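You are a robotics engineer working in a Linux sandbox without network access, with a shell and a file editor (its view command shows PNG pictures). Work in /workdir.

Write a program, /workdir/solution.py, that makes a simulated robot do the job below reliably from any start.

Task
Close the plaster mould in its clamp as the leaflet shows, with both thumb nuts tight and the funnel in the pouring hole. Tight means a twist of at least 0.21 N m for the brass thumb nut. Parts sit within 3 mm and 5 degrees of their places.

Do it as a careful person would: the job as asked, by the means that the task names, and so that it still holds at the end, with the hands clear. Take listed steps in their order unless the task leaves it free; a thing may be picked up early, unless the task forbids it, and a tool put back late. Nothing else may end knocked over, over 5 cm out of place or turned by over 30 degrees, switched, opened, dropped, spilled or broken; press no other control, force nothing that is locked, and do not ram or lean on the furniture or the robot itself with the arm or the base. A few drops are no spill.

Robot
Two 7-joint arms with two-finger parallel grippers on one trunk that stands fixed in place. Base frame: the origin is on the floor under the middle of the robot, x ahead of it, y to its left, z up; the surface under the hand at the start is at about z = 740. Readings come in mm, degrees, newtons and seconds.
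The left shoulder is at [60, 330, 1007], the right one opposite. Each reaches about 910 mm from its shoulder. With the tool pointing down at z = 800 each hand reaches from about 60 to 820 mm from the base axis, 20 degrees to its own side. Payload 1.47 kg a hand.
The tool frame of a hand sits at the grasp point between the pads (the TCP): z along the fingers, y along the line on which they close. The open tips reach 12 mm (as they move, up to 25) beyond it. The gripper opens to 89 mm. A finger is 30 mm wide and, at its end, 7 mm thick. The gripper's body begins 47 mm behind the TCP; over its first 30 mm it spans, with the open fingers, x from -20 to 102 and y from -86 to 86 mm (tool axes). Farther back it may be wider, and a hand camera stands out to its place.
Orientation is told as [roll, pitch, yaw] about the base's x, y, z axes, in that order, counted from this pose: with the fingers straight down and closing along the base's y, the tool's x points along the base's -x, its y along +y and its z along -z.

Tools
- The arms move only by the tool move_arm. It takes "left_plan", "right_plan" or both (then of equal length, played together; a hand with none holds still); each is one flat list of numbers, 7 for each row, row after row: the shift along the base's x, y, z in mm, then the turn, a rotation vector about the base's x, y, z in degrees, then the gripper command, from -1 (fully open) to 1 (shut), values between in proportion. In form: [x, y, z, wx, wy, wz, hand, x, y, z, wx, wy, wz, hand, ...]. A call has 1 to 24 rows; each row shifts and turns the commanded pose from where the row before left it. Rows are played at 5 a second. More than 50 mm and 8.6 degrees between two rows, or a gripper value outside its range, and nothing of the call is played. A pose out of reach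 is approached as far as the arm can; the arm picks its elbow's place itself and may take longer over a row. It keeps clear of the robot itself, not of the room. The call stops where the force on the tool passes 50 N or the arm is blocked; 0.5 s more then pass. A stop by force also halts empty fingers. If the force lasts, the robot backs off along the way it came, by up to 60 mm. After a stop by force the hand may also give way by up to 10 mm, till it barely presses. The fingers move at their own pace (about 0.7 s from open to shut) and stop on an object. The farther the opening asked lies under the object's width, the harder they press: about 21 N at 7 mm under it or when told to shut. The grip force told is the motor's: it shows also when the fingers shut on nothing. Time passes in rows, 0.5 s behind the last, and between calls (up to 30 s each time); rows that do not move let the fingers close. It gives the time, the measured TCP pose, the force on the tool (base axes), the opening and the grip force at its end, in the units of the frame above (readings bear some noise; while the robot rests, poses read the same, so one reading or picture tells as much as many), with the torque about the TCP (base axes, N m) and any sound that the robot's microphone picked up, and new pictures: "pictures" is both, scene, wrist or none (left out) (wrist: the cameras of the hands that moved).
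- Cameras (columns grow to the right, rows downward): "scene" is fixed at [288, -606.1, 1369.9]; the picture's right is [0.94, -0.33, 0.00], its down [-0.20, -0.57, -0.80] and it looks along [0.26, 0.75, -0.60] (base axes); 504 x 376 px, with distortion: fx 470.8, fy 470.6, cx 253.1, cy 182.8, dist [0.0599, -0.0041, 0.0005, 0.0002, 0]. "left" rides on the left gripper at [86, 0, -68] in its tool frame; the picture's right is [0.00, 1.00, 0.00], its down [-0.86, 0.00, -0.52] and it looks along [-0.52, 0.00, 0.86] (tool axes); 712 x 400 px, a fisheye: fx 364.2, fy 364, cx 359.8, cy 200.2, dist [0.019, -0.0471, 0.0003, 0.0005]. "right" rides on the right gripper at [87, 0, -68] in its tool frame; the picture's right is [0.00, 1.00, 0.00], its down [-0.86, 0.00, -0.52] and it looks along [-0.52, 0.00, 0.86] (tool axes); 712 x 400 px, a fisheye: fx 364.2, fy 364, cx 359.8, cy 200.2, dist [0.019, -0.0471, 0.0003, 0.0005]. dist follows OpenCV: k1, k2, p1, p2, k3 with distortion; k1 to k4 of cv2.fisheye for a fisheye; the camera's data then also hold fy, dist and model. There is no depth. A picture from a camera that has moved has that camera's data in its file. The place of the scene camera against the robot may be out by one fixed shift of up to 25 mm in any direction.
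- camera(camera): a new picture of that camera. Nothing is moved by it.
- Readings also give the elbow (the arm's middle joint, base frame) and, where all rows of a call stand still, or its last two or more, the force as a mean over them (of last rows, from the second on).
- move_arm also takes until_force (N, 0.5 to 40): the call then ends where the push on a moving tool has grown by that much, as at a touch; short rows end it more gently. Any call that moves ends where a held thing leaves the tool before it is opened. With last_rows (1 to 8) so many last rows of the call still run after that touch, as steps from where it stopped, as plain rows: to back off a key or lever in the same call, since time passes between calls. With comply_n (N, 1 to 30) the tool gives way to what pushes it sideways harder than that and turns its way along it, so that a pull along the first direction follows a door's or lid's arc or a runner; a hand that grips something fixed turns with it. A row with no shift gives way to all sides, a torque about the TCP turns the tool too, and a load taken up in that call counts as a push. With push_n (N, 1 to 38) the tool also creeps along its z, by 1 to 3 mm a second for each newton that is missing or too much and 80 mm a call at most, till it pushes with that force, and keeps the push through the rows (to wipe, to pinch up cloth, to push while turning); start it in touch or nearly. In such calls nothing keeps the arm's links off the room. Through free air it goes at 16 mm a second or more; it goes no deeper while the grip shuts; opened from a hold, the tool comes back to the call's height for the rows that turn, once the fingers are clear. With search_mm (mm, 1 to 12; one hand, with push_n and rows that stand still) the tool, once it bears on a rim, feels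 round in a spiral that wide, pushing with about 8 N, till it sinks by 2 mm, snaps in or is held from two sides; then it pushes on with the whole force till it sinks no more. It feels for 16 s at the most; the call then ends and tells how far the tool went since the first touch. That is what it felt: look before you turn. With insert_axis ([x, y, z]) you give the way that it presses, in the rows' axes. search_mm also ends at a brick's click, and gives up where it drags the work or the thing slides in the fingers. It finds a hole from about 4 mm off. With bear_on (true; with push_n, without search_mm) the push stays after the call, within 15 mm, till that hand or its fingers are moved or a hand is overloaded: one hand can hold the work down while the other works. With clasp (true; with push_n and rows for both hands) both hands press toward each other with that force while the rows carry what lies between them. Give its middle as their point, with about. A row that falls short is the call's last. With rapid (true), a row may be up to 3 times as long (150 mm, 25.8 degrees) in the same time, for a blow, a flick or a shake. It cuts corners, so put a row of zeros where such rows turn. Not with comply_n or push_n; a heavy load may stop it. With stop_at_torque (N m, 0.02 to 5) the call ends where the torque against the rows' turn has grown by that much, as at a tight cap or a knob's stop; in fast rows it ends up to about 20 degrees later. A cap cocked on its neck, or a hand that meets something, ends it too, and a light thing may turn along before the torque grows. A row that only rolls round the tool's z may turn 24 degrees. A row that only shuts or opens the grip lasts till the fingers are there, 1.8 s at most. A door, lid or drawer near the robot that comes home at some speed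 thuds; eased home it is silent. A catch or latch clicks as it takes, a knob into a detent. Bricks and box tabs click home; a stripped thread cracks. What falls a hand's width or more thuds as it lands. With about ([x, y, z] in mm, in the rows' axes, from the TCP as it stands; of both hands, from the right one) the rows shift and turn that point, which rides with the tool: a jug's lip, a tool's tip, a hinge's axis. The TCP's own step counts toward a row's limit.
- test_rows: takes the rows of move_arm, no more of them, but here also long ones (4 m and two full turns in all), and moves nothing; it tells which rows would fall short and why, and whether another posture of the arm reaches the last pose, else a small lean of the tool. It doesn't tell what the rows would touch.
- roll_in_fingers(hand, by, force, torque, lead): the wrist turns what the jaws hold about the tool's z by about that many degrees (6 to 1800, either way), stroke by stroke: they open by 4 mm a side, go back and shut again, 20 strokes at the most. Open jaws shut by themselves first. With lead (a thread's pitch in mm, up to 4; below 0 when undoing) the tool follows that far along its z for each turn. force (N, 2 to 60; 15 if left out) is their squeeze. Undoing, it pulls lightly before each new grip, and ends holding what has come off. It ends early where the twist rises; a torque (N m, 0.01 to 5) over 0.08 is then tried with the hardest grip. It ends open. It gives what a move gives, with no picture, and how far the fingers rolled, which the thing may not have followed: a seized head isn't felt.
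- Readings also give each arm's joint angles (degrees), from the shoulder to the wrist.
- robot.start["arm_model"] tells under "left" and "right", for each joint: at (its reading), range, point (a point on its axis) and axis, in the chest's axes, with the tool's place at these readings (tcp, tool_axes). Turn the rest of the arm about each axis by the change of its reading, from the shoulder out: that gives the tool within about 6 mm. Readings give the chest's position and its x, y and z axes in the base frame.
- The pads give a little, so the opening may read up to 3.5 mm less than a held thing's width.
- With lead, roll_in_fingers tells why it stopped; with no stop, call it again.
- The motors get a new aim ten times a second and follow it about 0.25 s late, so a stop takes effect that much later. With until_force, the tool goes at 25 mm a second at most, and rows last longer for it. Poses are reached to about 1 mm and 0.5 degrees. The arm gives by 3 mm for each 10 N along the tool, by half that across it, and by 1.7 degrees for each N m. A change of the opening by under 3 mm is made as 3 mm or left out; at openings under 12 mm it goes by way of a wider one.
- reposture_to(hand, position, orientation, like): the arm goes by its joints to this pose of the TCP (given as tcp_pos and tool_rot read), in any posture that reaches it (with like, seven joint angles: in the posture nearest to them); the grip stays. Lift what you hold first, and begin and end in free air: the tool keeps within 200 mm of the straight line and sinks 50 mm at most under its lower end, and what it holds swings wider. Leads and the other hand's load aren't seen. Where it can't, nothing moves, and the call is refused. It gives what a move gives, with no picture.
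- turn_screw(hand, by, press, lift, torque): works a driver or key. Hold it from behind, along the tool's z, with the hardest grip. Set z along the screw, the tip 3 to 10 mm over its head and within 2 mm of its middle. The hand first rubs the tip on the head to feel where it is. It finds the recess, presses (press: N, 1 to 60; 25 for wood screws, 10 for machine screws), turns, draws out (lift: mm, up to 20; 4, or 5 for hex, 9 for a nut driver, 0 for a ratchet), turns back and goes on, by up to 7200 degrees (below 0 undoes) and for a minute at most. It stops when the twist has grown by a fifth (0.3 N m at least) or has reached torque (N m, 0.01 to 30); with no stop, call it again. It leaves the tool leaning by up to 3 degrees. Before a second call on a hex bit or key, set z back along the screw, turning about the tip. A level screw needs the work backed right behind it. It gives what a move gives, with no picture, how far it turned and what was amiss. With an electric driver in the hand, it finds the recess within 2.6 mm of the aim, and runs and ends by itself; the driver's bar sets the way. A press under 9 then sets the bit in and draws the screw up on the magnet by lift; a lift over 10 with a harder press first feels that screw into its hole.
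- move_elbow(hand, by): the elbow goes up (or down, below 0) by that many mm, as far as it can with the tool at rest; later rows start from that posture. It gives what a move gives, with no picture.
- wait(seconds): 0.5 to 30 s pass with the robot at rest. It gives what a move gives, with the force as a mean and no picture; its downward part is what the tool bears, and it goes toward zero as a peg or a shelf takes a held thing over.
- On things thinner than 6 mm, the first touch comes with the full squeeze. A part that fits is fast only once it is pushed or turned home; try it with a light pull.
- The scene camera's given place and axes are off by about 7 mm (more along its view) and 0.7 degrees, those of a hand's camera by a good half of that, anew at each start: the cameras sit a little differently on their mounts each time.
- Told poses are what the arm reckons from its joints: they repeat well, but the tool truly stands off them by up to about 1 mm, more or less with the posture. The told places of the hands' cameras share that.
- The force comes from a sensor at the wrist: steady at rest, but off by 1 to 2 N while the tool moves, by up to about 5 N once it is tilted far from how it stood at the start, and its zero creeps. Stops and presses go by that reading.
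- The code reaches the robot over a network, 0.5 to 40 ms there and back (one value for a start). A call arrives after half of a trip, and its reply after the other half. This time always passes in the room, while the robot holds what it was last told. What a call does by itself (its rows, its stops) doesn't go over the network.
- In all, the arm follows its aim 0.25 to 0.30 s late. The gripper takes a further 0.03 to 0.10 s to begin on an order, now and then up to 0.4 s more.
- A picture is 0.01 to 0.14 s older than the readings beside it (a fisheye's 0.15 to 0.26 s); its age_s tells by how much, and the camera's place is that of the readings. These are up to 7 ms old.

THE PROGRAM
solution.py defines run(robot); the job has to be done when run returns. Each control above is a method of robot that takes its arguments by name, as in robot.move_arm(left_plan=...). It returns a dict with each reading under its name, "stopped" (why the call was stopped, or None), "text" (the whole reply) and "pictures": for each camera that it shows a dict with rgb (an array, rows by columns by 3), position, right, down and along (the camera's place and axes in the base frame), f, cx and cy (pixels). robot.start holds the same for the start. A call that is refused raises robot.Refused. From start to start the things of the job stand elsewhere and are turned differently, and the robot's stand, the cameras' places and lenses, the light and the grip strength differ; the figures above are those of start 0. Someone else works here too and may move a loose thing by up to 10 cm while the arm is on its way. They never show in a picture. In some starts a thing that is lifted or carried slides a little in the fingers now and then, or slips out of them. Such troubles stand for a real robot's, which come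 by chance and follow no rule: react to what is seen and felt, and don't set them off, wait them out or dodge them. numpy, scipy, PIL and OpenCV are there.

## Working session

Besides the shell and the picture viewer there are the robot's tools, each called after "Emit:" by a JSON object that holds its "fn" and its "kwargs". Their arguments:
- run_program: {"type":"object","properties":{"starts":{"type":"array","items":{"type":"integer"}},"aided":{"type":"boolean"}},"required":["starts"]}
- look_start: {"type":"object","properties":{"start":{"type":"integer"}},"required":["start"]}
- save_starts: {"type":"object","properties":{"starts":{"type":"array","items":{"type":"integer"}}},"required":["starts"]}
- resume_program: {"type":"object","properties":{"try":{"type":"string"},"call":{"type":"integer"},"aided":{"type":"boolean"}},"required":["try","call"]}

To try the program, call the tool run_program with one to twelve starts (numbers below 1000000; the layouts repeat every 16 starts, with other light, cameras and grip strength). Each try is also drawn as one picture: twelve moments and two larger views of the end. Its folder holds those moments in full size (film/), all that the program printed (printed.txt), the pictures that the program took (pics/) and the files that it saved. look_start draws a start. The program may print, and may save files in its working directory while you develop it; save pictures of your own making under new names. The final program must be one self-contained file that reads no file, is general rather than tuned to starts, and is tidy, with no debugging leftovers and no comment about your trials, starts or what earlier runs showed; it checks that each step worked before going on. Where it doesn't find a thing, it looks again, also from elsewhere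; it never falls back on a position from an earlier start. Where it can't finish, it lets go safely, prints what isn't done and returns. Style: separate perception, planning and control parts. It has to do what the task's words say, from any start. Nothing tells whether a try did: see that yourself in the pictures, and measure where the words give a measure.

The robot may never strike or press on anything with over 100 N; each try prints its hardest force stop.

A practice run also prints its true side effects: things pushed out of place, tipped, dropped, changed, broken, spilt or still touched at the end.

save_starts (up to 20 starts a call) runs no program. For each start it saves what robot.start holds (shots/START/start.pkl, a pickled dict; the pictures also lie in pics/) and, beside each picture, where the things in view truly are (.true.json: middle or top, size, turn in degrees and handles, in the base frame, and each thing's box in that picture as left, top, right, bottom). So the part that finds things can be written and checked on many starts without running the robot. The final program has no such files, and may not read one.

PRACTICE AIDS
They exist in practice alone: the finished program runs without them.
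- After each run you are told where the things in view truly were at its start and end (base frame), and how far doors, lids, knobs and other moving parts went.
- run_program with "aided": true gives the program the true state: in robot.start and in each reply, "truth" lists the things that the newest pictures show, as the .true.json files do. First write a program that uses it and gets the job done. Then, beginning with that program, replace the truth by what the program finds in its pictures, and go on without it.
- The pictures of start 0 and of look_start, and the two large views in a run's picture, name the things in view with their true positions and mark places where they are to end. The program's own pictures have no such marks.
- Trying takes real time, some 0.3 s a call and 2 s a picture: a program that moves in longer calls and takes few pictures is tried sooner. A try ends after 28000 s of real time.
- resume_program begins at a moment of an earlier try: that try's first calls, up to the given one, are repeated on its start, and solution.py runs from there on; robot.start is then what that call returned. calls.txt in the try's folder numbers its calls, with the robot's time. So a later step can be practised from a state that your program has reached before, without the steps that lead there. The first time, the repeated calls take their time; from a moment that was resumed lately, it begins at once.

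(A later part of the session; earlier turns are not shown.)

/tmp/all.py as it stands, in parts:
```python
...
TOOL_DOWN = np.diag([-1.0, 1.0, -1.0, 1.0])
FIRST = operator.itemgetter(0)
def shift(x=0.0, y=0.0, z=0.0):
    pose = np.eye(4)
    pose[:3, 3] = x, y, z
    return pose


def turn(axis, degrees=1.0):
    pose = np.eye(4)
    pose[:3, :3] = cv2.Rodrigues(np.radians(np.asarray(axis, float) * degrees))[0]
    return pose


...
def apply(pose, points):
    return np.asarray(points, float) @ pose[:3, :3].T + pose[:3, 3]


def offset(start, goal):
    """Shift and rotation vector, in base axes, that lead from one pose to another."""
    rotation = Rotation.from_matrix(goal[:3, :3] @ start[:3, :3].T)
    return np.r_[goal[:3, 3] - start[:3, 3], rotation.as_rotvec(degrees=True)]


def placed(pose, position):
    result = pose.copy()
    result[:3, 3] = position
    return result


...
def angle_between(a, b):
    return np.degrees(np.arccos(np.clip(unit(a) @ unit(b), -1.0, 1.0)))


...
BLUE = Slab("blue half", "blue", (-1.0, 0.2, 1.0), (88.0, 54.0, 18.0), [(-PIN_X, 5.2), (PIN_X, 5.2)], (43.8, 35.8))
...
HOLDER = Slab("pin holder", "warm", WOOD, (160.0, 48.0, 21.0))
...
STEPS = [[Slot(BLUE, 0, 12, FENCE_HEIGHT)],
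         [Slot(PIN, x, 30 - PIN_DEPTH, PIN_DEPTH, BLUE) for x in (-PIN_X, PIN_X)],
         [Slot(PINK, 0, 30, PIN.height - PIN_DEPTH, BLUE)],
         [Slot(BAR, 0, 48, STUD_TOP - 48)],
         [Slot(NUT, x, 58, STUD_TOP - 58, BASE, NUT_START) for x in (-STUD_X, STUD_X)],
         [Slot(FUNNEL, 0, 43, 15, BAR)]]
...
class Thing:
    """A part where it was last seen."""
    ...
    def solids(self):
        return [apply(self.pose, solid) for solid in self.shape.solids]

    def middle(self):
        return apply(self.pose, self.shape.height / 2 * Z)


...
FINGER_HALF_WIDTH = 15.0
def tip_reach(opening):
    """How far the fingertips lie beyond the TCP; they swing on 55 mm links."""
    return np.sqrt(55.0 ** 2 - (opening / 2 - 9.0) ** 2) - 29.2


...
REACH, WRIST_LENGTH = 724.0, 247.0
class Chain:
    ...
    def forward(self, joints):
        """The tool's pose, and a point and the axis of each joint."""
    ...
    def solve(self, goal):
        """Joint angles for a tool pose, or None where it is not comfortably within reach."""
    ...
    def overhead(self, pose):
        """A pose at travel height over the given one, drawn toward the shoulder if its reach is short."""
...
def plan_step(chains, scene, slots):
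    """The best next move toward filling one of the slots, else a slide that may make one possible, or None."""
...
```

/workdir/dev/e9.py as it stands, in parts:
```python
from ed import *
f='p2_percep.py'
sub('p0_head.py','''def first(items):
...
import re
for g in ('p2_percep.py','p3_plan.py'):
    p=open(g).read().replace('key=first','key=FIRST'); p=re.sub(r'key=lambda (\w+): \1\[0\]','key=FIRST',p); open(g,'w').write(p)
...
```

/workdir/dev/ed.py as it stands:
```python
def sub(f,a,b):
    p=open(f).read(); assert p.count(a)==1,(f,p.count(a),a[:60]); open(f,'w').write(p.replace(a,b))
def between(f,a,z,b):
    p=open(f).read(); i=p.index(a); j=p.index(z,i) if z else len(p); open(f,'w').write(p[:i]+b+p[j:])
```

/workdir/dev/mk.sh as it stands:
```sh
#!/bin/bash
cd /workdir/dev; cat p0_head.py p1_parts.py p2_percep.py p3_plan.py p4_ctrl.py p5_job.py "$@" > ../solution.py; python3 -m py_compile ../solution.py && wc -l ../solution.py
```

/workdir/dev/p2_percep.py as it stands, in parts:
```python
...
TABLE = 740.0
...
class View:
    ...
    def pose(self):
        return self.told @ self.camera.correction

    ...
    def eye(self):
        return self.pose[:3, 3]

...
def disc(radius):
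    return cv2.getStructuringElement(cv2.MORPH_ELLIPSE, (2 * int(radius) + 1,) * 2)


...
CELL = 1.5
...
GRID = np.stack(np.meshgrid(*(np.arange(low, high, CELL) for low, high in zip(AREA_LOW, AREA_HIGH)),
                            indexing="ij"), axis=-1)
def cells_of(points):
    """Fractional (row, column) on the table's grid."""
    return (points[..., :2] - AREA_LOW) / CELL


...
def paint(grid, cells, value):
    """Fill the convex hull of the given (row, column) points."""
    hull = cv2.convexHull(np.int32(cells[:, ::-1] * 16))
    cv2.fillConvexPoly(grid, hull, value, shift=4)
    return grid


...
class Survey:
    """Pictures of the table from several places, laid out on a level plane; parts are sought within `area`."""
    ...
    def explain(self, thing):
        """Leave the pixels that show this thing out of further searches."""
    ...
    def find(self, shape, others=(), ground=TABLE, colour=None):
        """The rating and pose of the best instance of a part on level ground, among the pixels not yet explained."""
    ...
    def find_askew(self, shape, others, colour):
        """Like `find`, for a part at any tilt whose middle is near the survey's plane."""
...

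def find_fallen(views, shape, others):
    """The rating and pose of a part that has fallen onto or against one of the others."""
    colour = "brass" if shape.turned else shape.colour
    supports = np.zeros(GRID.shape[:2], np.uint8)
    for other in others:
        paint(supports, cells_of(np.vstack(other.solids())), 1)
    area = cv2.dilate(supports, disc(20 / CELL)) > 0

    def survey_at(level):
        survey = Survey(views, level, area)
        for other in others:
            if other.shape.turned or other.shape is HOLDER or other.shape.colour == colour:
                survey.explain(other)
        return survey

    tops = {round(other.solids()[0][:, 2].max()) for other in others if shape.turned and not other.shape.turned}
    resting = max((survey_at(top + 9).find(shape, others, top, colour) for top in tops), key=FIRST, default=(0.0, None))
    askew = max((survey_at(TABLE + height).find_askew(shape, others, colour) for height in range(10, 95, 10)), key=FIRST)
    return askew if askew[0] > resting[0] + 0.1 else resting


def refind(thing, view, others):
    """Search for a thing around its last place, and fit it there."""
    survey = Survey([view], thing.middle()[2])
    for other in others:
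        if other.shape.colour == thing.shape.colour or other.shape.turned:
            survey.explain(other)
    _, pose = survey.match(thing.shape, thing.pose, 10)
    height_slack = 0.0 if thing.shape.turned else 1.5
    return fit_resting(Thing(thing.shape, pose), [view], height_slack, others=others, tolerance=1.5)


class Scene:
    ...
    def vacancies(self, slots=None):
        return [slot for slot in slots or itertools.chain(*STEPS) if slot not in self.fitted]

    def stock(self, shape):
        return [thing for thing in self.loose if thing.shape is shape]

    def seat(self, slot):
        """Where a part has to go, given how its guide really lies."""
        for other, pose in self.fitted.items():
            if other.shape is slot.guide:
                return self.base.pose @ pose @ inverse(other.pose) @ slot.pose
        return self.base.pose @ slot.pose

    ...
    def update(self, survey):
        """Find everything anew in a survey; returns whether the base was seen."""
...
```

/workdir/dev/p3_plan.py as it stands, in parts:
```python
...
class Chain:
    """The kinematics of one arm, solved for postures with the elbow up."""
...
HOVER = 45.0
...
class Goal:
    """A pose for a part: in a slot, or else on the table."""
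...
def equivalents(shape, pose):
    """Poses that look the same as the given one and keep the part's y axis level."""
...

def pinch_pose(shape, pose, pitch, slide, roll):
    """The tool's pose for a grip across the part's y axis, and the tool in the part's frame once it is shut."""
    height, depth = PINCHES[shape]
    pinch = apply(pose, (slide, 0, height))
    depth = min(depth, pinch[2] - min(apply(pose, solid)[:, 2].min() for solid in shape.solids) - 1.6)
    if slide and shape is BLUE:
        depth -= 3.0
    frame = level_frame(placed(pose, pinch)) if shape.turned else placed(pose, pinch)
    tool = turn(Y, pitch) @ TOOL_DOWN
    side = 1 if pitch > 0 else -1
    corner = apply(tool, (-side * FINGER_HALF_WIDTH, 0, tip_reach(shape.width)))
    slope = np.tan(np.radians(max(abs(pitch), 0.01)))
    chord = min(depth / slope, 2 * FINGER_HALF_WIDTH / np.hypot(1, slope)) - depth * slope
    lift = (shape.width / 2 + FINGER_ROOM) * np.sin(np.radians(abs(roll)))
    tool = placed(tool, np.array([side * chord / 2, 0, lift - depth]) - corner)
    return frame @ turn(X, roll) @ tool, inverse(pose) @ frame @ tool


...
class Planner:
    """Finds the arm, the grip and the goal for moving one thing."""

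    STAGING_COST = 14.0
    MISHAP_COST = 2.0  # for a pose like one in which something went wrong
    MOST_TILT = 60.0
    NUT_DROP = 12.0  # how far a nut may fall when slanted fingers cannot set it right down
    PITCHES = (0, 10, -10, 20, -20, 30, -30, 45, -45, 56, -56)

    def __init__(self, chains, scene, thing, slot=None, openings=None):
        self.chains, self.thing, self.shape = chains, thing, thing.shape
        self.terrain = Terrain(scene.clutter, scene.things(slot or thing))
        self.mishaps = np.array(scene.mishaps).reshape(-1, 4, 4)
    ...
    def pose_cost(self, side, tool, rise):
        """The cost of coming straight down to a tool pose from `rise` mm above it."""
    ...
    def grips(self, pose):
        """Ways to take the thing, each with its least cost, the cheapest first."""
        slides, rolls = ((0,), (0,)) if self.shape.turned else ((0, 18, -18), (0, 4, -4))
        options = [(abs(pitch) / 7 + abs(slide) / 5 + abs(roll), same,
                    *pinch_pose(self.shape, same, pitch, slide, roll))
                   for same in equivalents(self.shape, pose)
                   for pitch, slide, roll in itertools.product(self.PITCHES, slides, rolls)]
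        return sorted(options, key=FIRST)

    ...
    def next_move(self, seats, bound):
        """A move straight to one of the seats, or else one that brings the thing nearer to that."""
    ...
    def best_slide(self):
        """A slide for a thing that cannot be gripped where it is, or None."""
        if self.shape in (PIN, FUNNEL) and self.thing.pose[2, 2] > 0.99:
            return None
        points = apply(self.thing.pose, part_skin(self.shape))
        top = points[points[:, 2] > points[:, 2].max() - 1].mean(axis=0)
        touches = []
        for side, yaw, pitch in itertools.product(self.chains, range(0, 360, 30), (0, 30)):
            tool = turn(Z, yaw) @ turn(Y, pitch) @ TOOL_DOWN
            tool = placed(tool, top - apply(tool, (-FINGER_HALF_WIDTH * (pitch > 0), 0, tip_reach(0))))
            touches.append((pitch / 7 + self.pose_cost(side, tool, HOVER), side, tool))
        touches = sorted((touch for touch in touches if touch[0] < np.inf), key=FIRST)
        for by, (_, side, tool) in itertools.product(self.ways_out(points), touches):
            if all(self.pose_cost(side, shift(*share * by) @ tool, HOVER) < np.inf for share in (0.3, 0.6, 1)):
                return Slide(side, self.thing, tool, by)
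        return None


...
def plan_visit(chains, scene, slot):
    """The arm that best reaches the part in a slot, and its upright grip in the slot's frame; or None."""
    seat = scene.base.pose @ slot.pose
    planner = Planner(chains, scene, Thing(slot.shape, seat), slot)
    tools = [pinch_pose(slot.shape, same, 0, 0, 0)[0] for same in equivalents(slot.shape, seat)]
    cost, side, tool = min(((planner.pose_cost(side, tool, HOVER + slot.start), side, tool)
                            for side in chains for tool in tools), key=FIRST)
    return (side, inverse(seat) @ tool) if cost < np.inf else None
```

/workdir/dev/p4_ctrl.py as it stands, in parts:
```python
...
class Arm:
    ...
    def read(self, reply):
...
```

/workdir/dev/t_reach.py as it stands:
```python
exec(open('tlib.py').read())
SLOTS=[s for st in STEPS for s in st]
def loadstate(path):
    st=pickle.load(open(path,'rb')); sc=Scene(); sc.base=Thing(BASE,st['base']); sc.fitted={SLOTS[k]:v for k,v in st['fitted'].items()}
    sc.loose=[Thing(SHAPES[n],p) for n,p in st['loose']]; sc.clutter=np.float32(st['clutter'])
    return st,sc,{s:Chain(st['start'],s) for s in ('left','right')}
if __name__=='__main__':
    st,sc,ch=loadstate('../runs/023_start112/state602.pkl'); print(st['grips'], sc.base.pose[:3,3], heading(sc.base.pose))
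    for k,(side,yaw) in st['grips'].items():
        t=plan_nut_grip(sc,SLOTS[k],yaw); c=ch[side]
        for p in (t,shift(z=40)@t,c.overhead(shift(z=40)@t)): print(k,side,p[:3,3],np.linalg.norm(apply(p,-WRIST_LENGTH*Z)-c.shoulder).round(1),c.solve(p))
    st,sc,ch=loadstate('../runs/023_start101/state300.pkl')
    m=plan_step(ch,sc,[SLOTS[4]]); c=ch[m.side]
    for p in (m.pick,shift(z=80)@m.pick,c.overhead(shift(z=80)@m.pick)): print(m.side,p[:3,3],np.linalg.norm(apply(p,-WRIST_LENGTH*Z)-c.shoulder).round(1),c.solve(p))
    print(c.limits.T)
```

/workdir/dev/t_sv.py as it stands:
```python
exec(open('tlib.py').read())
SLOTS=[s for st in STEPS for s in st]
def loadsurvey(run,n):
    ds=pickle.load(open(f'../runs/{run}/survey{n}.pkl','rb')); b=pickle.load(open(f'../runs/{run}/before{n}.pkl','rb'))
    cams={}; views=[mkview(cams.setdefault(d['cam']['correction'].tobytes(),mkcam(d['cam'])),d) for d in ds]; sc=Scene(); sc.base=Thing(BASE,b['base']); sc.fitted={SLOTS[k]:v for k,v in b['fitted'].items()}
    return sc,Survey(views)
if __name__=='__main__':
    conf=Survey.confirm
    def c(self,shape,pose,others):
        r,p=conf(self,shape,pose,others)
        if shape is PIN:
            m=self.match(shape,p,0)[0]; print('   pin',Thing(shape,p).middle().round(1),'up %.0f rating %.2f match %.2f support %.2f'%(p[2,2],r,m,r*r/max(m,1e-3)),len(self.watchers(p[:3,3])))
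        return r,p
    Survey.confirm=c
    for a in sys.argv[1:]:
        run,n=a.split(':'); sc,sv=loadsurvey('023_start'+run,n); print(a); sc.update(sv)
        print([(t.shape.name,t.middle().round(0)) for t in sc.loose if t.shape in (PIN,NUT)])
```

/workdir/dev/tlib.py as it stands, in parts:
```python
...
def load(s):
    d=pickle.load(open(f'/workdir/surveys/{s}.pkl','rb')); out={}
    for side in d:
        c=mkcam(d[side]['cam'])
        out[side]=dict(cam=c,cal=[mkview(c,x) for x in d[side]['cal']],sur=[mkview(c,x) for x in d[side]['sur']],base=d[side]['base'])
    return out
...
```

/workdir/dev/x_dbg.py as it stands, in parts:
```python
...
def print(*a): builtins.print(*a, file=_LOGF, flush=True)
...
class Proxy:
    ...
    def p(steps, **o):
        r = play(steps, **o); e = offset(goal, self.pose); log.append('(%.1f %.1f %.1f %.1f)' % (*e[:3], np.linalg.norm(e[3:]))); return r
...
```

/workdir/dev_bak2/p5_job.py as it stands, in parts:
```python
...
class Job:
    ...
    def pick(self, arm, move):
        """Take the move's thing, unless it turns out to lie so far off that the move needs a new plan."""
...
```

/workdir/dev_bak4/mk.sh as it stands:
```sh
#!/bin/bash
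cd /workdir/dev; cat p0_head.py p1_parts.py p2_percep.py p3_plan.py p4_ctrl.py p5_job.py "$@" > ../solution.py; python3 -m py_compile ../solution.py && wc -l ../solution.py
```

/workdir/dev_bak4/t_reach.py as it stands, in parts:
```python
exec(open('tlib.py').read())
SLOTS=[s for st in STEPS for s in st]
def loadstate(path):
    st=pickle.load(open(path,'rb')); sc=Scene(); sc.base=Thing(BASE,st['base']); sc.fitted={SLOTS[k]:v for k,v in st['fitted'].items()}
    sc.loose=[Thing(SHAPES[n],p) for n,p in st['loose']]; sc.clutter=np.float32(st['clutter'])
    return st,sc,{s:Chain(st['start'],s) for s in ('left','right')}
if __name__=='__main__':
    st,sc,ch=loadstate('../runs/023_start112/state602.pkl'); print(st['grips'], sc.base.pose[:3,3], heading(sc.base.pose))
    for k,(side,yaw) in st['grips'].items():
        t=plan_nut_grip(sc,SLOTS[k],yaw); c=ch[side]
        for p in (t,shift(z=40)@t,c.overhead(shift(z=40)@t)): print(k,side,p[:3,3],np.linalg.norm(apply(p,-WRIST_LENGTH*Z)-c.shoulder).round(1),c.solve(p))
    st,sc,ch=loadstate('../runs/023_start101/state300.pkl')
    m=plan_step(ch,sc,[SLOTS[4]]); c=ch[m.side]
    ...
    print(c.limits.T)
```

```bash
cd /workdir/dev; cat > /tmp/e.py <<'E'
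exec(open('ed.py').read())
between('p2_percep.py','def find_fallen(views','def refind(','''def find_fallen(views, shape, others):
    """The rating and pose of a part that has fallen onto or against one of the others."""
    colour = "brass" if shape.turned else shape.colour

    def survey_near(supports, level):
        area = np.zeros(GRID.shape[:2], np.uint8)
        for support in supports:
            paint(area, cells_of(np.vstack(support.solids())), 1)
        survey = Survey(views, level, cv2.dilate(area, disc(20 / CELL)) > 0)
        for other in others:
            if other.shape.turned or other.shape is HOLDER or other.shape.colour == colour:
                survey.explain(other)
        return survey

    resting = 0.0, None
    for support in others:
        if shape.turned and not support.shape.turned:
            top = support.solids()[0][:, 2].max()
            resting = max(resting, survey_near([support], top + 9).find(shape, others, top, colour), key=FIRST)
    askew = max((survey_near(others, level).find_askew(shape, others, colour)
                 for level in TABLE + np.arange(10, 95, 10)), key=FIRST)
    return askew if askew[0] > resting[0] + 0.1 else resting


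''')
sub('p3_plan.py','''def pinch_pose(shape, pose, pitch, slide, roll):
''','''def pinch_pose(shape, pose, pitch=0, slide=0, roll=0, shallow=False):
''')
sub('p3_plan.py','''    if slide and shape is BLUE:
        depth -= 3.0
''','''    if shallow:
        depth /= 4
    elif slide and shape is BLUE:
        depth -= 3.0
''')
sub('p3_plan.py','''        options = [(abs(pitch) / 7 + abs(slide) / 5 + abs(roll), same,
                    *pinch_pose(self.shape, same, pitch, slide, roll))
                   for same in equivalents(self.shape, pose)
                   for pitch, slide, roll in itertools.product(self.PITCHES, slides, rolls)]
''','''        options = [(abs(pitch) / 7 + abs(slide) / 5 + abs(roll) + self.SHALLOW_COST * shallow, same,
                    *pinch_pose(self.shape, same, pitch, slide, roll, shallow))
                   for same in equivalents(self.shape, pose)
                   for pitch, slide, roll, shallow in itertools.product(self.PITCHES, slides, rolls, (False, True))]
''')
sub('p3_plan.py','''    MISHAP_COST = 2.0''','''    SHALLOW_COST = 25.0
    MISHAP_COST = 2.0''')
sub('p3_plan.py','pinch_pose(slot.shape, same, 0, 0, 0)[0]','pinch_pose(slot.shape, same)[0]')
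sub('p3_plan.py','''        for side, yaw, pitch in itertools.product(self.chains, range(0, 360, 30), (0, 30)):
            tool = turn(Z, yaw) @ turn(Y, pitch) @ TOOL_DOWN
            tool = placed(tool, top - apply(tool, (-FINGER_HALF_WIDTH * (pitch > 0), 0, tip_reach(0))))
            touches.append((pitch / 7 + self.pose_cost(side, tool, HOVER), side, tool))
''','''        contacts = [(0, 0), (0, 10), (0, -10), (30, -FINGER_HALF_WIDTH)]  # the tool's pitch, and where its tips touch
        for side, yaw, (pitch, along) in itertools.product(self.chains, range(0, 360, 15), contacts):
            tool = turn(Z, yaw) @ turn(Y, pitch) @ TOOL_DOWN
            tool = placed(tool, top - apply(tool, (along, 0, tip_reach(0))))
            touches.append((abs(along) / 4 + self.pose_cost(side, tool, HOVER), side, tool))
''')
E
python3 /tmp/e.py
cat > t_fall.py <<'E'
__name__='x'
exec(open('t_sv.py').read())
import glob,resource
_ff=find_fallen
def find_fallen(views,shape,others):
    t=time.time(); r,p=_ff(views,shape,others)
    print('   fallen',shape.name,'%.2f'%r,p is not None and (Thing(shape,p).middle().round(1),round(angle_between(p[:3,2],Z))),'%.0fs'%(time.time()-t)); return r,p
for a in sys.argv[1:]:
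    run,n=a.split(':'); print(a)
    sc,sv=loadsurvey(run,int(n)); sc.mishaps=[np.eye(4)]; sc.update(sv); del sv
    st=pickle.load(open(f'../runs/{run}/state109.pkl','rb')); ch={s:Chain(st['start'],s) for s in ('left','right')}
    slots=next(sc.vacancies(s) for s in STEPS if sc.vacancies(s)); shape=slots[0].shape
    print('   stock',[(t.middle().round(1),round(angle_between(t.pose[:3,2],Z))) for t in sc.stock(shape)])
    for th in sc.stock(shape):
        t=time.time(); m=Planner(ch,sc,th).next_move([Goal(sc.seat(s),s,0.) for s in slots],100.); t1=time.time()-t; t=time.time()
        s=Planner(ch,sc,th,openings=(0.0,)).best_slide()
        print('     ',th.middle().round(),m and (m.side,round(m.cost),bool(m.goal.slot)),'%.0fs'%t1,s and (s.side,s.by.round(),s.tool[:3,3].round(),round(angle_between(s.tool[:3,2],-Z))),'%.0fs'%(time.time()-t))
E
(python3 t_fall.py 031_start129:{276,356,400,457,501} 031_start132:{272,394,438} > /tmp/a.txt 2>&1 &  python3 t_fall.py 031_start130:{285,383,879,1168,1219,1499} > /tmp/b.txt 2>&1; wait); cat /tmp/a.txt /tmp/b.txt
```

```text
031_start129:276
   fallen guide pin 0.62 (array([403.9,  40.9, 757.1]), 90) 23s
   stock [(array([673.8, 296.5, 754. ]), 0), (array([403.9,  40.9, 757.1]), 90)]
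      [674. 297. 754.] ('left', 6, True) 0s None 0s
      [404.  41. 757.] None 5s ('left', array([-30.,  52.,   0.]), array([404.,  51., 787.]), 0) 0s
031_start129:356
   fallen guide pin 0.64 (array([405.1,  38.4, 758.1]), 90) 21s
   stock [(array([405.1,  38.4, 758.1]), 90)]
      [405.  38. 758.] None 5s ('left', array([ 0., 20.,  0.]), array([403.,  48., 788.]), 0) 0s
031_start129:400
   fallen guide pin 0.64 (array([405.5,  37.5, 758.1]), 90) 20s
   stock [(array([405.5,  37.5, 758.1]), 90)]
      [406.  38. 758.] None 5s None 0s
031_start129:457
   fallen guide pin 0.61 (array([404.9,  39.7, 757.3]), 90) 22s
   stock [(array([404.9,  39.7, 757.3]), 90)]
      [405.  40. 757.] None 6s ('left', array([-30.,  52.,   0.]), array([402.,  49., 787.]), 0) 0s
031_start129:501
   fallen guide pin 0.65 (array([405.1,  38.9, 758.1]), 90) 19s
   stock [(array([405.1,  38.9, 758.1]), 90)]
      [405.  39. 758.] None 5s None 0s
031_start132:272
   fallen guide pin 0.82 (array([485.1, -18.1, 757.1]), 90) 19s
   stock [(array([700.7, 281.6, 754. ]), 0), (array([485.1, -18.1, 757.1]), 90)]
      [701. 282. 754.] ('left', 1, True) 0s None 0s
      [485. -18. 757.] ('left', 31, False) 0s ('right', array([ 0., 60.,  0.]), array([485., -18., 787.]), 0) 0s
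031_start132:394
   fallen guide pin 0.69 (array([ 488.5, -125.3,  766.4]), 0) 18s
   stock [(array([ 488.5, -125.3,  766.4]), 0)]
      [ 488. -125.  766.] ('right', 27, True) 0s None 0s
031_start132:438
   fallen guide pin 0.67 (array([ 488. , -125. ,  766.6]), 0) 18s
   stock [(array([ 488. , -125. ,  766.6]), 0)]
      [ 488. -125.  767.] ('right', 29, True) 0s None 0s
031_start130:285
   fallen guide pin 0.80 (array([481. , -70.4, 784.9]), 0) 22s
   stock [(array([719.6, 173. , 754. ]), 0), (array([481. , -70.4, 784.9]), 0)]
      [720. 173. 754.] ('left', 1, True) 0s None 0s
      [481. -70. 785.] ('right', 0, True) 0s None 0s
031_start130:383
   fallen guide pin 0.83 (array([486.9, -36.5, 785.3]), 0) 20s
   stock [(array([486.9, -36.5, 785.3]), 0)]
      [487. -37. 785.] ('right', 0, True) 0s None 0s
031_start130:879
   fallen thumb nut 0.71 (array([520.8, -42. , 812. ]), 53) 19s
   stock [(array([736.2,  84.7, 747.5]), 0), (array([520.8, -42. , 812. ]), 53)]
      [736.  85. 748.] ('left', 18, False) 0s ('left', array([-30., -52.,   0.]), array([736.,  85., 780.]), 0) 0s
      [521. -42. 812.] ('right', 23, False) 4s ('right', array([52., 30.,  0.]), array([521., -45., 853.]), 0) 0s
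031_start130:1168
   fallen thumb nut 0.74 (array([537.5, -12.2, 760.4]), 0) 24s
   stock [(array([537.5, -12.2, 760.4]), 0)]
      [537. -12. 760.] ('right', 2, True) 0s ('right', array([ 0., 40.,  0.]), array([537.,  -2., 793.]), 0) 0s
031_start130:1219
   fallen thumb nut 0.70 (array([537.4, -12.1, 760.2]), 0) 23s
   stock [(array([537.4, -12.1, 760.2]), 0)]
      [537. -12. 760.] ('right', 2, True) 0s ('right', array([ 0., 40.,  0.]), array([537.,  -2., 793.]), 0) 0s
031_start130:1499
   stock [(array([529.4,  45.9, 747.5]), 180)]
      [529.  46. 748.] ('left', 51, False) 18s ('left', array([20.,  0.,  0.]), array([529.,  46., 780.]), 0) 0s
```

```bash
cd /workdir/dev; ./mk.sh x_dbg.py x_drop.py; df -h /workdir | tail -1; du -sh ../runs
```

```text
1998 ../solution.py
/dev/vda        252G   12G   70G  15% /
11G	../runs
```

Emit:
{"fn": "run_program", "kwargs": {"starts": [135,136,137,138], "aided": true}}

```text
start 135: the program ran to its end; ended at 2358 s after 1386 calls; force stops 0; side effects: none; picture: runs/032_start135/film.png
truly, at the start (base frame, mm): mould clamp base middle [575.0, 40.0, 774.0], turned -90.0 degrees; blue mould half middle [713.0, 299.0, 749.0], turned -108.0 degrees; pink mould half middle [594.0, -144.0, 749.0], turned 148.0 degrees; clamp bar middle [425.0, 97.0, 745.0], turned -105.0 degrees; brass guide pin middle [579.0, 156.0, 754.0], turned 152.0 degrees; brass guide pin middle [718.0, 217.0, 754.0], turned 116.0 degrees; small yellow funnel middle [636.0, 157.0, 760.0], turned 165.0 degrees; brass thumb nut middle [547.0, 235.0, 747.0], turned -37.0 degrees; brass thumb nut middle [692.0, 42.0, 747.0], turned 91.0 degrees; pin holder middle [635.0, 255.0, 750.0], turned -90.0 degrees; short upright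 panel middle [532.0, -415.0, 778.0], turned -90.0 degrees; short upright panel middle [574.0, -415.0, 778.0], turned -90.0 degrees; short upright panel middle [616.0, -415.0, 778.0], turned -90.0 degrees; panel holder middle [595.0, -415.0, 748.0], turned -90.0 degrees; long back panel middle [658.0, -415.0, 778.0], turned -90.0 degrees
truly, at the end (base frame, mm): mould clamp base middle [575.0, 41.0, 774.0], turned -90.0 degrees; blue mould half middle [575.0, 40.0, 761.0], turned 90.0 degrees; pink mould half middle [576.0, 40.0, 779.0], turned 90.0 degrees; clamp bar middle [575.0, 40.0, 793.0], turned 90.0 degrees; small yellow funnel middle [636.0, 157.0, 760.0], turned 165.0 degrees; brass thumb nut middle [445.0, 52.0, 747.0], turned -107.0 degrees; brass thumb nut middle [575.0, 105.0, 806.0], turned -98.0 degrees; short upright panel middle [532.0, -415.0, 778.0], turned -90.0 degrees; short upright panel middle [574.0, -415.0, 778.0], turned -90.0 degrees; short upright panel middle [616.0, -415.0, 778.0], turned -90.0 degrees; panel holder middle [595.0, -415.0, 748.0], turned -90.0 degrees; long back panel middle [658.0, -415.0, 778.0], turned -90.0 degrees; pin holder middle [635.0, 255.0, 750.0], turned -90.0 degrees
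survey True missing [] | blue:l | !! DROP | askew 0.93 z47 t43 | survey True missing [] | blue:l t43/0 | slid [ 0.   0.   7.1 -0.   0.2  0.1] s0.94 | slid [-0.2 -0.   2.7 -0.  -0.1  0. ] s1.00 | pin:l | !! DROP | askew 0.83 z44 t0 | survey True missing [] | pin:l | pin:l | !! DROP | askew 0.82 z27 t0 | survey True missing [] | pin:r c5 t10/10 | pink:r | !! DROP | askew 0.95 z21 t27 | survey True missing ['nut'] | pink:l c10 t23/0 | !! a finger met something beside the pink half | askew 0.91 z22 t30 | survey True missing ['nut'] | pink:l c11 t26/0 | bar:l | !! DROP | askew 0.94 z67 t11 | survey True missing [] | bar:l t11/0 | nut:l | !! DROP | survey True missing [] | nut:l 20s | scr1080 | scr900 | nut:r c50 t56/34 STAGE[504. -96.] up0.0 20s | !! the right arm fell short of its pose | survey True missing [] | nut:r c50 t56/34 STAGE[504. -96.] up0.0 20s | !! the right arm fell short of its pose | survey True missing [] | nut:r c50 t56/34 STAGE[504. -96.] up0.0 17s | !! the right arm fell short of its pose | survey True missing [] | nut:r c50 t56/34 STAGE[504. -96.] up0.0 20s | !! the right arm fell short of its pose | survey True missing [] | nut:r c50 t56/34 STAGE[504. -96.] up0.0 18s | !! the right arm fell short of its pose | survey True missing [] | nut:r c50 t56/34 STAGE[504. -96.] up0.0 19s | !! the right arm fell short of its pose | survey True missing [] | nut:r c50 t56/34 STAGE[504. -96.] up0.0 17s | !! the right arm fell short of its pose | survey True missing [] | nut:r c50 t56/34 STAGE[504. -96.] up0.0 19s | !! the right arm fell short of its pose | survey True missing [] | nut:r c50 t56/34 STAGE[504. -96.] up0.0 18s | !! the right arm fell short of its pose | survey True missing [] | nut:r c50 t56/34 STAGE[504. -96.] up0.0 18s | !! the right arm fell short of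 its pose | survey True missing [] | nut:r c50 t56/34 STAGE[504. -96.] up0.0 18s | !! the right arm fell short of its pose | survey True missing [] | nut:r c50 t56/34 STAGE[504. -96.] up0.0 18s | !! the right arm fell short of its pose | survey True missing [] | nut:r c50 t56/34 STAGE[504. -96.] up0.0 17s | !! the right arm fell short of its pose

start 136: the program ran to its end; ended at 2300 s after 1359 calls; force stops 0; side effects: none; picture: runs/032_start136/film.png
truly, at the start (base frame, mm): mould clamp base middle [504.0, -5.0, 774.0], turned 130.0 degrees; blue mould half middle [666.0, 27.0, 749.0], turned 38.0 degrees; pink mould half middle [561.0, -223.0, 749.0], turned -94.0 degrees; clamp bar middle [731.0, -202.0, 745.0], turned 52.0 degrees; brass guide pin middle [643.0, 123.0, 754.0], turned -39.0 degrees; brass guide pin middle [756.0, 217.0, 754.0], turned -56.0 degrees; small yellow funnel middle [480.0, 283.0, 760.0], turned 116.0 degrees; brass thumb nut middle [522.0, 186.0, 747.0], turned -129.0 degrees; brass thumb nut middle [654.0, -335.0, 747.0], turned -130.0 degrees; pin holder middle [685.0, 205.0, 750.0], turned -90.0 degrees; short upright panel middle [582.0, -465.0, 778.0], turned -90.0 degrees; short upright panel middle [624.0, -465.0, 778.0], turned -90.0 degrees
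truly, at the end (base frame, mm): mould clamp base middle [508.0, -4.0, 774.0], turned 130.0 degrees; blue mould half middle [509.0, -4.0, 761.0], turned 130.0 degrees; pink mould half middle [509.0, -3.0, 779.0], turned -49.0 degrees; clamp bar middle [508.0, -3.0, 793.0], turned -50.0 degrees; small yellow funnel middle [509.0, -3.0, 803.0], turned 70.0 degrees; brass thumb nut middle [467.0, 45.0, 805.0], turned 40.0 degrees; brass thumb nut middle [549.0, -53.0, 805.0], turned 153.0 degrees; short upright panel middle [582.0, -465.0, 778.0], turned -90.0 degrees; short upright panel middle [624.0, -465.0, 778.0], turned -90.0 degrees; short upright panel middle [666.0, -465.0, 778.0], turned -90.0 degrees; panel holder middle [645.0, -465.0, 748.0], turned -90.0 degrees
survey True missing [] | blue:l | !! DROP | askew 0.81 z50 t45 | survey True missing [] | blue:r t45/0 | pin:l | !! DROP | survey True missing [] | pin:l c8 t20/20 8s | pin:l c29 STAGE[610.  24.] up-0.0 7s | pin:r c28 t56/34 STAGE[624.   0.] up1.0 | pin:r | !! DROP | askew 0.78 z46 t0 | survey True missing [] | pin:r | pink:r | !! DROP | askew 0.80 z26 t37 | survey True missing [] | pink:l c5 t33/0 | slid [-0.9  0.1  0.9 -0.  -0.4  0.3] s0.68 | seek [ 0.4 -1.5  0.1] | !! the pink half does not go into its place | survey True missing [] | pink:r | bar:r | !! DROP | askew 0.89 z54 t1 | survey True missing [] | bar:r | nut:l | !! DROP | askew 0.92 z6 t136 | survey True missing [] | nut:r c21 t20/20 STAGE[ 456. -120.] up1.0 12s | nut:r 12s | scr1080 | scr900 | nut:r SLIDE [ 52. -30.   0.] t0 11s | !! the thumb nut is not where it was | survey True missing [] | nut:l c23 t20/20 STAGE[648.   0.] up1.0 | !! the thumb nut is not between the fingers | survey True missing [] | nut:l c72 t56/34 STAGE[456. 144.]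 up0.0 11s | nut:l c35 t56/34 STAGE[456. 144.] up1.0 | nut:l | !! DROP | askew 0.71 z67 t180 | survey True missing [] | nut:l c50 t56/34 STAGE[648.   0.] up0.0 11s | !! the thumb nut is not where it was | askew 0.85 z68 t16 | survey True missing [] | nut:r c20 t10/6 STAGE[ 456. -120.] up1.0 | nut:r | scr1090 | scr900 | scr221/0.3 | scr149/0.3 | scr1/0.3 | scr29/0.3 | funnel:l | !! DROP | askew 0.87 z73 t60 | survey True missing [] | funnel:r c9 t45/15

start 137: the program ran to its end; ended at 2040 s after 1244 calls; force stops 0; side effects: none; picture: runs/032_start137/film.png
truly, at the start (base frame, mm): mould clamp base middle [596.0, -65.0, 774.0], turned -91.0 degrees; blue mould half middle [389.0, 19.0, 749.0], turned -49.0 degrees; pink mould half middle [453.0, -229.0, 749.0], turned -1.0 degrees; clamp bar middle [612.0, -309.0, 745.0], turned -89.0 degrees; brass guide pin middle [564.0, 255.0, 754.0], turned 51.0 degrees; brass guide pin middle [688.0, 40.0, 754.0], turned 136.0 degrees; small yellow funnel middle [428.0, -80.0, 760.0], turned -29.0 degrees; brass thumb nut middle [705.0, 158.0, 747.0], turned 162.0 degrees; brass thumb nut middle [527.0, 162.0, 747.0], turned -111.0 degrees; pin holder middle [635.0, 155.0, 750.0], turned -90.0 degrees; fresh square cast middle [810.0, 350.0, 746.0], turned 178.0 degrees; short upright panel middle [532.0, -515.0, 778.0], turned -90.0 degrees; short upright panel middle [574.0, -515.0, 778.0], turned -90.0 degrees
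truly, at the end (base frame, mm): mould clamp base middle [595.0, -65.0, 774.0], turned -91.0 degrees; blue mould half middle [596.0, -65.0, 761.0], turned 89.0 degrees; pink mould half middle [596.0, -65.0, 779.0], turned 89.0 degrees; clamp bar middle [596.0, -64.0, 793.0], turned -91.0 degrees; small yellow funnel middle [597.0, -64.0, 803.0], turned 75.0 degrees; brass thumb nut middle [597.0, -1.0, 805.0], turned 65.0 degrees; brass thumb nut middle [594.0, -129.0, 805.0], turned 67.0 degrees; short upright panel middle [532.0, -515.0, 778.0], turned -90.0 degrees; short upright panel middle [574.0, -515.0, 778.0], turned -90.0 degrees; short upright panel middle [616.0, -515.0, 778.0], turned -90.0 degrees; panel holder middle [595.0, -515.0, 748.0], turned -90.0 degrees; long back panel middle [658.0, -515.0, 778.0], turned -90.0 degrees
survey True missing [] | blue:r | !! DROP | askew 0.94 z27 t15 | survey True missing [] | blue:r t15/0 | pin:l | !! DROP | survey True missing [] | pin:l 7s | pin:r c28 STAGE[504. -72.] up0.0 7s | pin:r c28 t56/34 STAGE[504. -72.] up1.0 | pin:r | !! DROP | askew 0.87 z36 t90 | survey True missing [] | pin:l c30 t56/34 STAGE[528.  72.] up1.0 | pin:r | pink:r | !! DROP | askew 0.89 z9 t1 | survey True missing [] | pink:r c29 t4/0 | bar:r | !! DROP | survey True missing [] | bar:r SLIDE [-20. -35.   0.] t0 0s | bar:r | slid [-0.6  0.   1.2 -0.  -0.7 -0. ] s0.98 | nut:l | !! DROP | survey True missing [] | nut:l 16s | scr1080 | scr900 | nut:r c53 t56/34 STAGE[456. 120.] up0.0 16s | nut:l c35 t56/34 STAGE[528.  72.] up1.0 | nut:r | !! DROP | askew 0.93 z15 t138 | survey True missing [] | nut:r SLIDE [-52. -30.   0.] t0 16s | !! the thumb nut is not where it was | askew 0.82 z14 t91 | survey True missing [] | nut:r c42 t20/20 STAGE[480.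 -24.] up0.0 16s | nut:r c34 t56/34 STAGE[ 456. -144.] up1.0 | nut:r | scr1080 | scr900 | scr262/0.3 | scr387/0.3 | scr44/0.3 | scr10/0.3 | funnel:r | !! DROP | survey True missing [] | funnel:r c10 t30/32 | !! a pose is out of the right arm's reach | survey True missing [] | funnel:r c10 t30/32

start 138: the program ran to its end; ended at 2316 s after 1347 calls; force stops 0; side effects: none; picture: runs/032_start138/film.png
truly, at the start (base frame, mm): mould clamp base middle [579.0, 9.0, 774.0], turned -94.0 degrees; blue mould half middle [550.0, 208.0, 749.0], turned -99.0 degrees; pink mould half middle [427.0, 94.0, 749.0], turned -3.0 degrees; clamp bar middle [517.0, -232.0, 745.0], turned 63.0 degrees; brass guide pin middle [476.0, 147.0, 754.0], turned -136.0 degrees; brass guide pin middle [445.0, 201.0, 754.0], turned 38.0 degrees; small yellow funnel middle [421.0, -1.0, 760.0], turned -160.0 degrees; brass thumb nut middle [431.0, 185.0, 747.0], turned -133.0 degrees; brass thumb nut middle [684.0, -6.0, 747.0], turned -31.0 degrees; pin holder middle [635.0, 205.0, 750.0], turned -90.0 degrees
truly, at the end (base frame, mm): mould clamp base middle [579.0, 9.0, 774.0], turned -94.0 degrees; blue mould half middle [579.0, 9.0, 761.0], turned -94.0 degrees; pink mould half middle [578.0, 9.0, 779.0], turned 86.0 degrees; clamp bar middle [579.0, 9.0, 793.0], turned 87.0 degrees; small yellow funnel middle [579.0, 8.0, 803.0], turned 151.0 degrees; brass thumb nut middle [583.0, 73.0, 805.0], turned -75.0 degrees; brass thumb nut middle [574.0, -55.0, 805.0], turned -68.0 degrees; short upright panel middle [532.0, -465.0, 778.0], turned -90.0 degrees; short upright panel middle [574.0, -465.0, 778.0], turned -90.0 degrees; short upright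 panel middle [616.0, -465.0, 778.0], turned -90.0 degrees; panel holder middle [595.0, -465.0, 748.0], turned -90.0 degrees; long back panel middle [658.0, -465.0, 778.0], turned -90.0 degrees; pin holder middle [635.0, 205.0, 750.0], turned -90.0 degrees
survey True missing [] | blue:l | !! DROP | askew 0.56 z52 t42 | survey True missing [] | blue:l t42/0 | !! the blue half is not where it was | askew 0.87 z52 t52 | survey True missing [] | blue:r c5 t52/0 | pin:l | !! DROP | askew 0.84 z45 t0 | askew 0.84 z45 t0 | survey True missing [] | pin:l | pin:l c4 t10/10 | !! the guide pin is not between the fingers | askew 0.71 z14 t2 | survey True missing [] | pin:l c4 t10/10 | !! DROP | askew 0.75 z26 t0 | survey True missing [] | pin:r c7 t20/20 | !! a pose is out of the right arm's reach | askew 0.79 z26 t0 | survey True missing [] | pin:r c8 t20/20 | !! a pose is out of the right arm's reach | askew 0.81 z28 t5 | survey True missing [] | pin:r c11 t30/25 | !! the guide pin is not between the fingers | askew 0.73 z26 t0 | survey True missing [] | pin:r c8 t20/20 | !! a pose is out of the right arm's reach | askew 0.80 z27 t0 | survey True missing [] | pin:r c7 t20/20 | !! a pose is out of the right arm's reach | askew 0.82 z29 t5 | survey True missing [] | pin:r c16 t30/25 | seek [ -1.3   2.  -10.2] | pink:l | !! DROP | askew 0.85 z18 t17 | survey True missing [] | pink:l c42 t33/30 | seek [ -3.4   1.6 -15.4] | bar:r | !! DROP | survey True missing [] | bar:l c4 | nut:l | !! DROP | survey True missing [] | nut:r 19s | scr1080 | scr900 | nut:r c79 t56/34 STAGE[480. -96.] up1.0 | nut:r | !! DROP | askew 0.81 z20 t0 | survey True missing [] | nut:l | scr1090 | scr900 | scr223/0.3 | scr220/0.3 | scr38/0.3 | scr21/0.3 | funnel:l | !! DROP | askew 0.88 z21 t84 | survey True missing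 [] | funnel:r c13 t56/28
```

```bash
cd /workdir/runs; grep -n "fell short" -B6 032_start135/log.txt | sed -n 1,30p; n=$(grep -m1 "fell short" 032_start135/log.txt | sed 's/\[\([0-9]*\)\].*/\1/'); awk -v n=$n '$1+0>=n-7 && $1+0<=n+1' 032_start135/calls.txt | cut -c1-400; head -c 600 032_start135/calls.txt; echo; grep -n "out of the" -B5 032_start13[78]/log.txt | cut -c1-200 | head -60
```

```text
283-   [751] f098_base rest d=[-0.07  0.66 -0.91 -0.    0.    0.13] s=0.93 n=311
284-   [751] f099_nut rest d=[ 0.    0.09  0.13 -0.05 -0.91  0.  ] s=0.89 n=239
285-   [751] f100_nut rest d=[-0.11  0.15 -3.29 -0.03 -0.82 -0.  ] s=0.89 n=239
286-   [751] f101_nut rest d=[-0.16  0.05  3.02  0.22  1.18 -0.  ] s=0.35 n=95
287-STATE 751
288-[751] nut:r c50 t56/34 STAGE[504. -96.] up0.0 20s
289:[759] !! the right arm fell short of its pose
290:Setback: the right arm fell short of its pose.
--
292-[804] survey True missing []
293-       pin holder [634.8 256.2 750.5] yaw 90 up 1.00
294-       funnel [635.5 156.8 760.5] yaw 0 up 1.00
295-       thumb nut [445.2  52.7 747.5] yaw 180 up -1.00
296-STATE 804
297-[804] nut:r c50 t56/34 STAGE[504. -96.] up0.0 20s
298:[811] !! the right arm fell short of its pose
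299:Setback: the right arm fell short of its pose.
--
301-[856] survey True missing []
302-       pin holder [635.5 256.4 750.5] yaw 90 up 1.00
303-       funnel [635.6 157.5 760.5] yaw 0 up 1.00
304-       thumb nut [445.4  52.9 747.5] yaw 180 up -1.00
305-STATE 856
306-[856] nut:r c50 t56/34 STAGE[504. -96.] up0.0 17s
307:[863] !! the right arm fell short of its pose
308:Setback: the right arm fell short of its pose.
--
310-[908] survey True missing []
311-       pin holder [635.3 256.  750.5] yaw 90 up 1.00
312-       funnel [636.4 157.8 760.5] yaw 0 up 1.00
752 1232.1 s move_arm
753 1234.0 s reposture_to
754 1235.2 s move_arm
755 1241.4 s move_arm
756 1246.8 s move_arm
757 1248.7 s move_arm
758 1249.5 s move_arm
759 1250.5 s wait
760 1251.7 s move_arm
1 1.1 s wait
2 3.5 s reposture_to
3 5.4 s reposture_to
4 6.4 s wait
5 6.4 s camera
6 8.4 s move_arm
7 10.7 s reposture_to
8 11.8 s move_arm
9 15.0 s move_arm
10 18.1 s move_arm
11 19.1 s wait
12 19.9 s move_arm
13 20.9 s wait
14 20.9 s camera
15 22.4 s move_arm
16 23.8 s move_arm
17 26.1 s reposture_to
18 26.9 s move_arm
19 27.9 s wait
20 27.9 s camera
21 28.7 s move_arm
22 31.1 s reposture_to
23 32.0 s move_arm
24 33.0 s wait
25 33.0 s camera
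26 33.8 s move_arm
27 36.1 s reposture_to
28 36.9 s move_arm
29 37.9 s wait
30 37.9 s camera
31 38.7 s move_arm
32 39.7 s reposture_to
33 40.7 s wait
34
032_start137/log.txt-478-[1161] survey True missing []
032_start137/log.txt-479-       pin holder [636.6 154.6 750.5] yaw 90 up 1.00
032_start137/log.txt-480-       funnel [373.9  33.4 754.6] yaw 116 up 0.47
032_start137/log.txt-481-STATE 1161
032_start137/log.txt-482-[1161] funnel:r c10 t30/32
032_start137/log.txt:483:[1163] !! a pose is out of the right arm's reach
032_start137/log.txt:484:Setback: a pose is out of the right arm's reach.
--
032_start138/log.txt-160-       thumb nut [684.2  -7.9 747.5] yaw 0 up 1.00
032_start138/log.txt-161-       thumb nut [430.  183.3 747.5] yaw 0 up 1.00
032_start138/log.txt-162-       guide pin [617.1 -15.3 766.5] yaw 0 up 1.00
032_start138/log.txt-163-STATE 482
032_start138/log.txt-164-[482] pin:r c7 t20/20
032_start138/log.txt:165:[483] !! a pose is out of the right arm's reach
032_start138/log.txt:166:Setback: a pose is out of the right arm's reach.
--
032_start138/log.txt-174-       thumb nut [429.7 183.2 747.5] yaw 0 up 1.00
032_start138/log.txt-175-       thumb nut [684.2  -5.2 747.5] yaw 0 up 1.00
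032_start138/log.txt-176-       guide pin [616.5 -15.1 766.4] yaw 0 up 1.00
032_start138/log.txt-177-STATE 528
032_start138/log.txt-178-[528] pin:r c8 t20/20
032_start138/log.txt:179:[530] !! a pose is out of the right arm's reach
032_start138/log.txt:180:Setback: a pose is out of the right arm's reach.
--
032_start138/log.txt-206-       thumb nut [684.2  -8.1 747.5] yaw 0 up 1.00
032_start138/log.txt-207-       thumb nut [430.1 183.1 747.5] yaw 0 up 1.00
032_start138/log.txt-208-       guide pin [617.  -15.2 766.4] yaw 0 up 1.00
032_start138/log.txt-209-STATE 632
032_start138/log.txt-210-[632] pin:r c8 t20/20
032_start138/log.txt:211:[634] !! a pose is out of the right arm's reach
032_start138/log.txt:212:Setback: a pose is out of the right arm's reach.
--
032_start138/log.txt-220-       thumb nut [684.5  -4.9 747.5] yaw 0 up 1.00
032_start138/log.txt-221-       thumb nut [429.6 183.1 747.5] yaw 0 up 1.00
032_start138/log.txt-222-       guide pin [616.7 -15.2 766.7] yaw 0 up 1.00
032_start138/log.txt-223-STATE 679
032_start138/log.txt-224-[679] pin:r c7 t20/20
032_start138/log.txt:225:[681] !! a pose is out of the right arm's reach
032_start138/log.txt:226:Setback: a pose is out of the right arm's reach.
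```

```bash
cd /workdir/dev; cat > t_q.py <<'E'
__name__='x'
exec(open('t_reach.py').read())
for path in ('032_start135/state804','032_start138/state482','032_start137/state1161'):
    st,sc,ch=loadstate(f'../runs/{path}.pkl'); sc.mishaps=st['mishaps']
    slots=next(sc.vacancies(s) for s in STEPS if sc.vacancies(s))
    m=plan_step(ch,sc,slots); c=ch[m.side]; print(path,m.side,m.cost,m.pick[:3,2], 'mish',[p[:3,3].round() for p in sc.mishaps[-1:]])
    for p in (m.pick,shift(z=80)@m.pick,c.overhead(shift(z=80)@m.pick)):
        j=c.solve(p); print('  ',p[:3,3].round(),np.linalg.norm(apply(p,-WRIST_LENGTH*Z)-c.shoulder).round(1),j, j is not None and c.forward(j)[1][[3,4]].round())
    if '135' in path:
        l=sc.mishaps[-1]; print(offset(shift(z=80)@m.pick,l), offset(c.overhead(shift(z=80)@m.pick),l))
print(c.limits.T)
E
python3 t_q.py; sed -n 800,815p ../runs/032_start135/calls.txt; ls ../runs/032_start135 | grep -v "^f[0-9]" | head -50
```

```text
032_start135/state804 right 50.43963936330739 [ 0.21 -0.8  -0.56] mish [array([439.,  49., 907.])]
   [442.  64. 768.] 684.4 [ 61.67  66.75  -0.    55.54 -35.58 102.2  143.61] [[ 198.  -75. 1074.]
 [ 355.  217.  957.]]
   [442.  64. 848.] 677.3 [ 62.03  58.67  -0.    57.24 -36.33 107.55 140.  ] [[ 190.  -85. 1115.]
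 [ 351.  217. 1035.]]
   [442.  64. 902.] 677.7 [ 62.35  55.11  -0.    55.19 -37.34 112.23 136.68] [[ 185.  -90. 1132.]
 [ 347.  218. 1086.]]
[ -3.16 -14.59  58.37  -0.02   7.85   3.11] [ -3.16 -14.59   4.98  -0.02   7.85   3.11]
032_start138/state482 right 6.804621598712497 [-0.33  0.09 -0.94] mish [array([616., -14., 902.])]
   [621. -16. 796.] 705.9 [24.51 62.6   0.   47.82 12.62 85.37 36.76] [[ 319. -212. 1095.]
 [ 635.  -67. 1048.]]
   [621. -16. 876.] 712.8 [24.23 61.21  0.   37.35 12.6  97.   39.09] [[ 317. -214. 1102.]
 [ 637.  -70. 1128.]]
   [621. -16. 904.] 717.3 None False
032_start137/state1161 right 9.604983187447601 [ 0.22 -0.45 -0.87] mish [array([583., -31., 901.])]
   [366.  49. 781.] 550.3 [ 61.12  31.28   0.   107.24 -27.57  62.59 -37.82] [[ 155. -158. 1230.]
 [ 293.   92. 1025.]]
   [366.  49. 861.] 554.3 [ 61.75  23.24  -0.   105.26 -25.43  71.77 -42.23] [[ 138. -186. 1256.]
 [ 287.   93. 1103.]]
   [366.  49. 905.] 561.3 None False
[[-175. -116. -175.   -3. -175.  -95. -175.]
 [ 175.  118.  175.  181.  175.  178.  175.]]
800 1294.4 s camera
801 1296.3 s reposture_to
802 1297.3 s wait
803 1297.3 s camera
804 1326.9 s reposture_to
805 1328.0 s move_arm
806 1333.5 s move_arm
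807 1338.8 s move_arm
808 1340.8 s move_arm
809 1341.5 s move_arm
810 1342.6 s wait
811 1343.7 s move_arm
812 1349.8 s reposture_to
813 1350.8 s wait
814 1350.8 s camera
815 1352.4 s reposture_to
before1012.pkl
before1064.pkl
before109.pkl
before1116.pkl
before1168.pkl
before1220.pkl
before1272.pkl
before1324.pkl
before1376.pkl
before175.pkl
before273.pkl
before370.pkl
before467.pkl
before521.pkl
before621.pkl
before717.pkl
before804.pkl
before856.pkl
before908.pkl
before960.pkl
calls.txt
film
film.png
log.txt
pics
printed.txt
solution.py
state1012.pkl
state1064.pkl
state109.pkl
state1116.pkl
state1168.pkl
state1220.pkl
state1272.pkl
state1324.pkl
state1376.pkl
state175.pkl
state208.pkl
state273.pkl
state305.pkl
state370.pkl
state401.pkl
state467.pkl
state521.pkl
state556.pkl
state621.pkl
state653.pkl
state717.pkl
state751.pkl
state804.pkl
```

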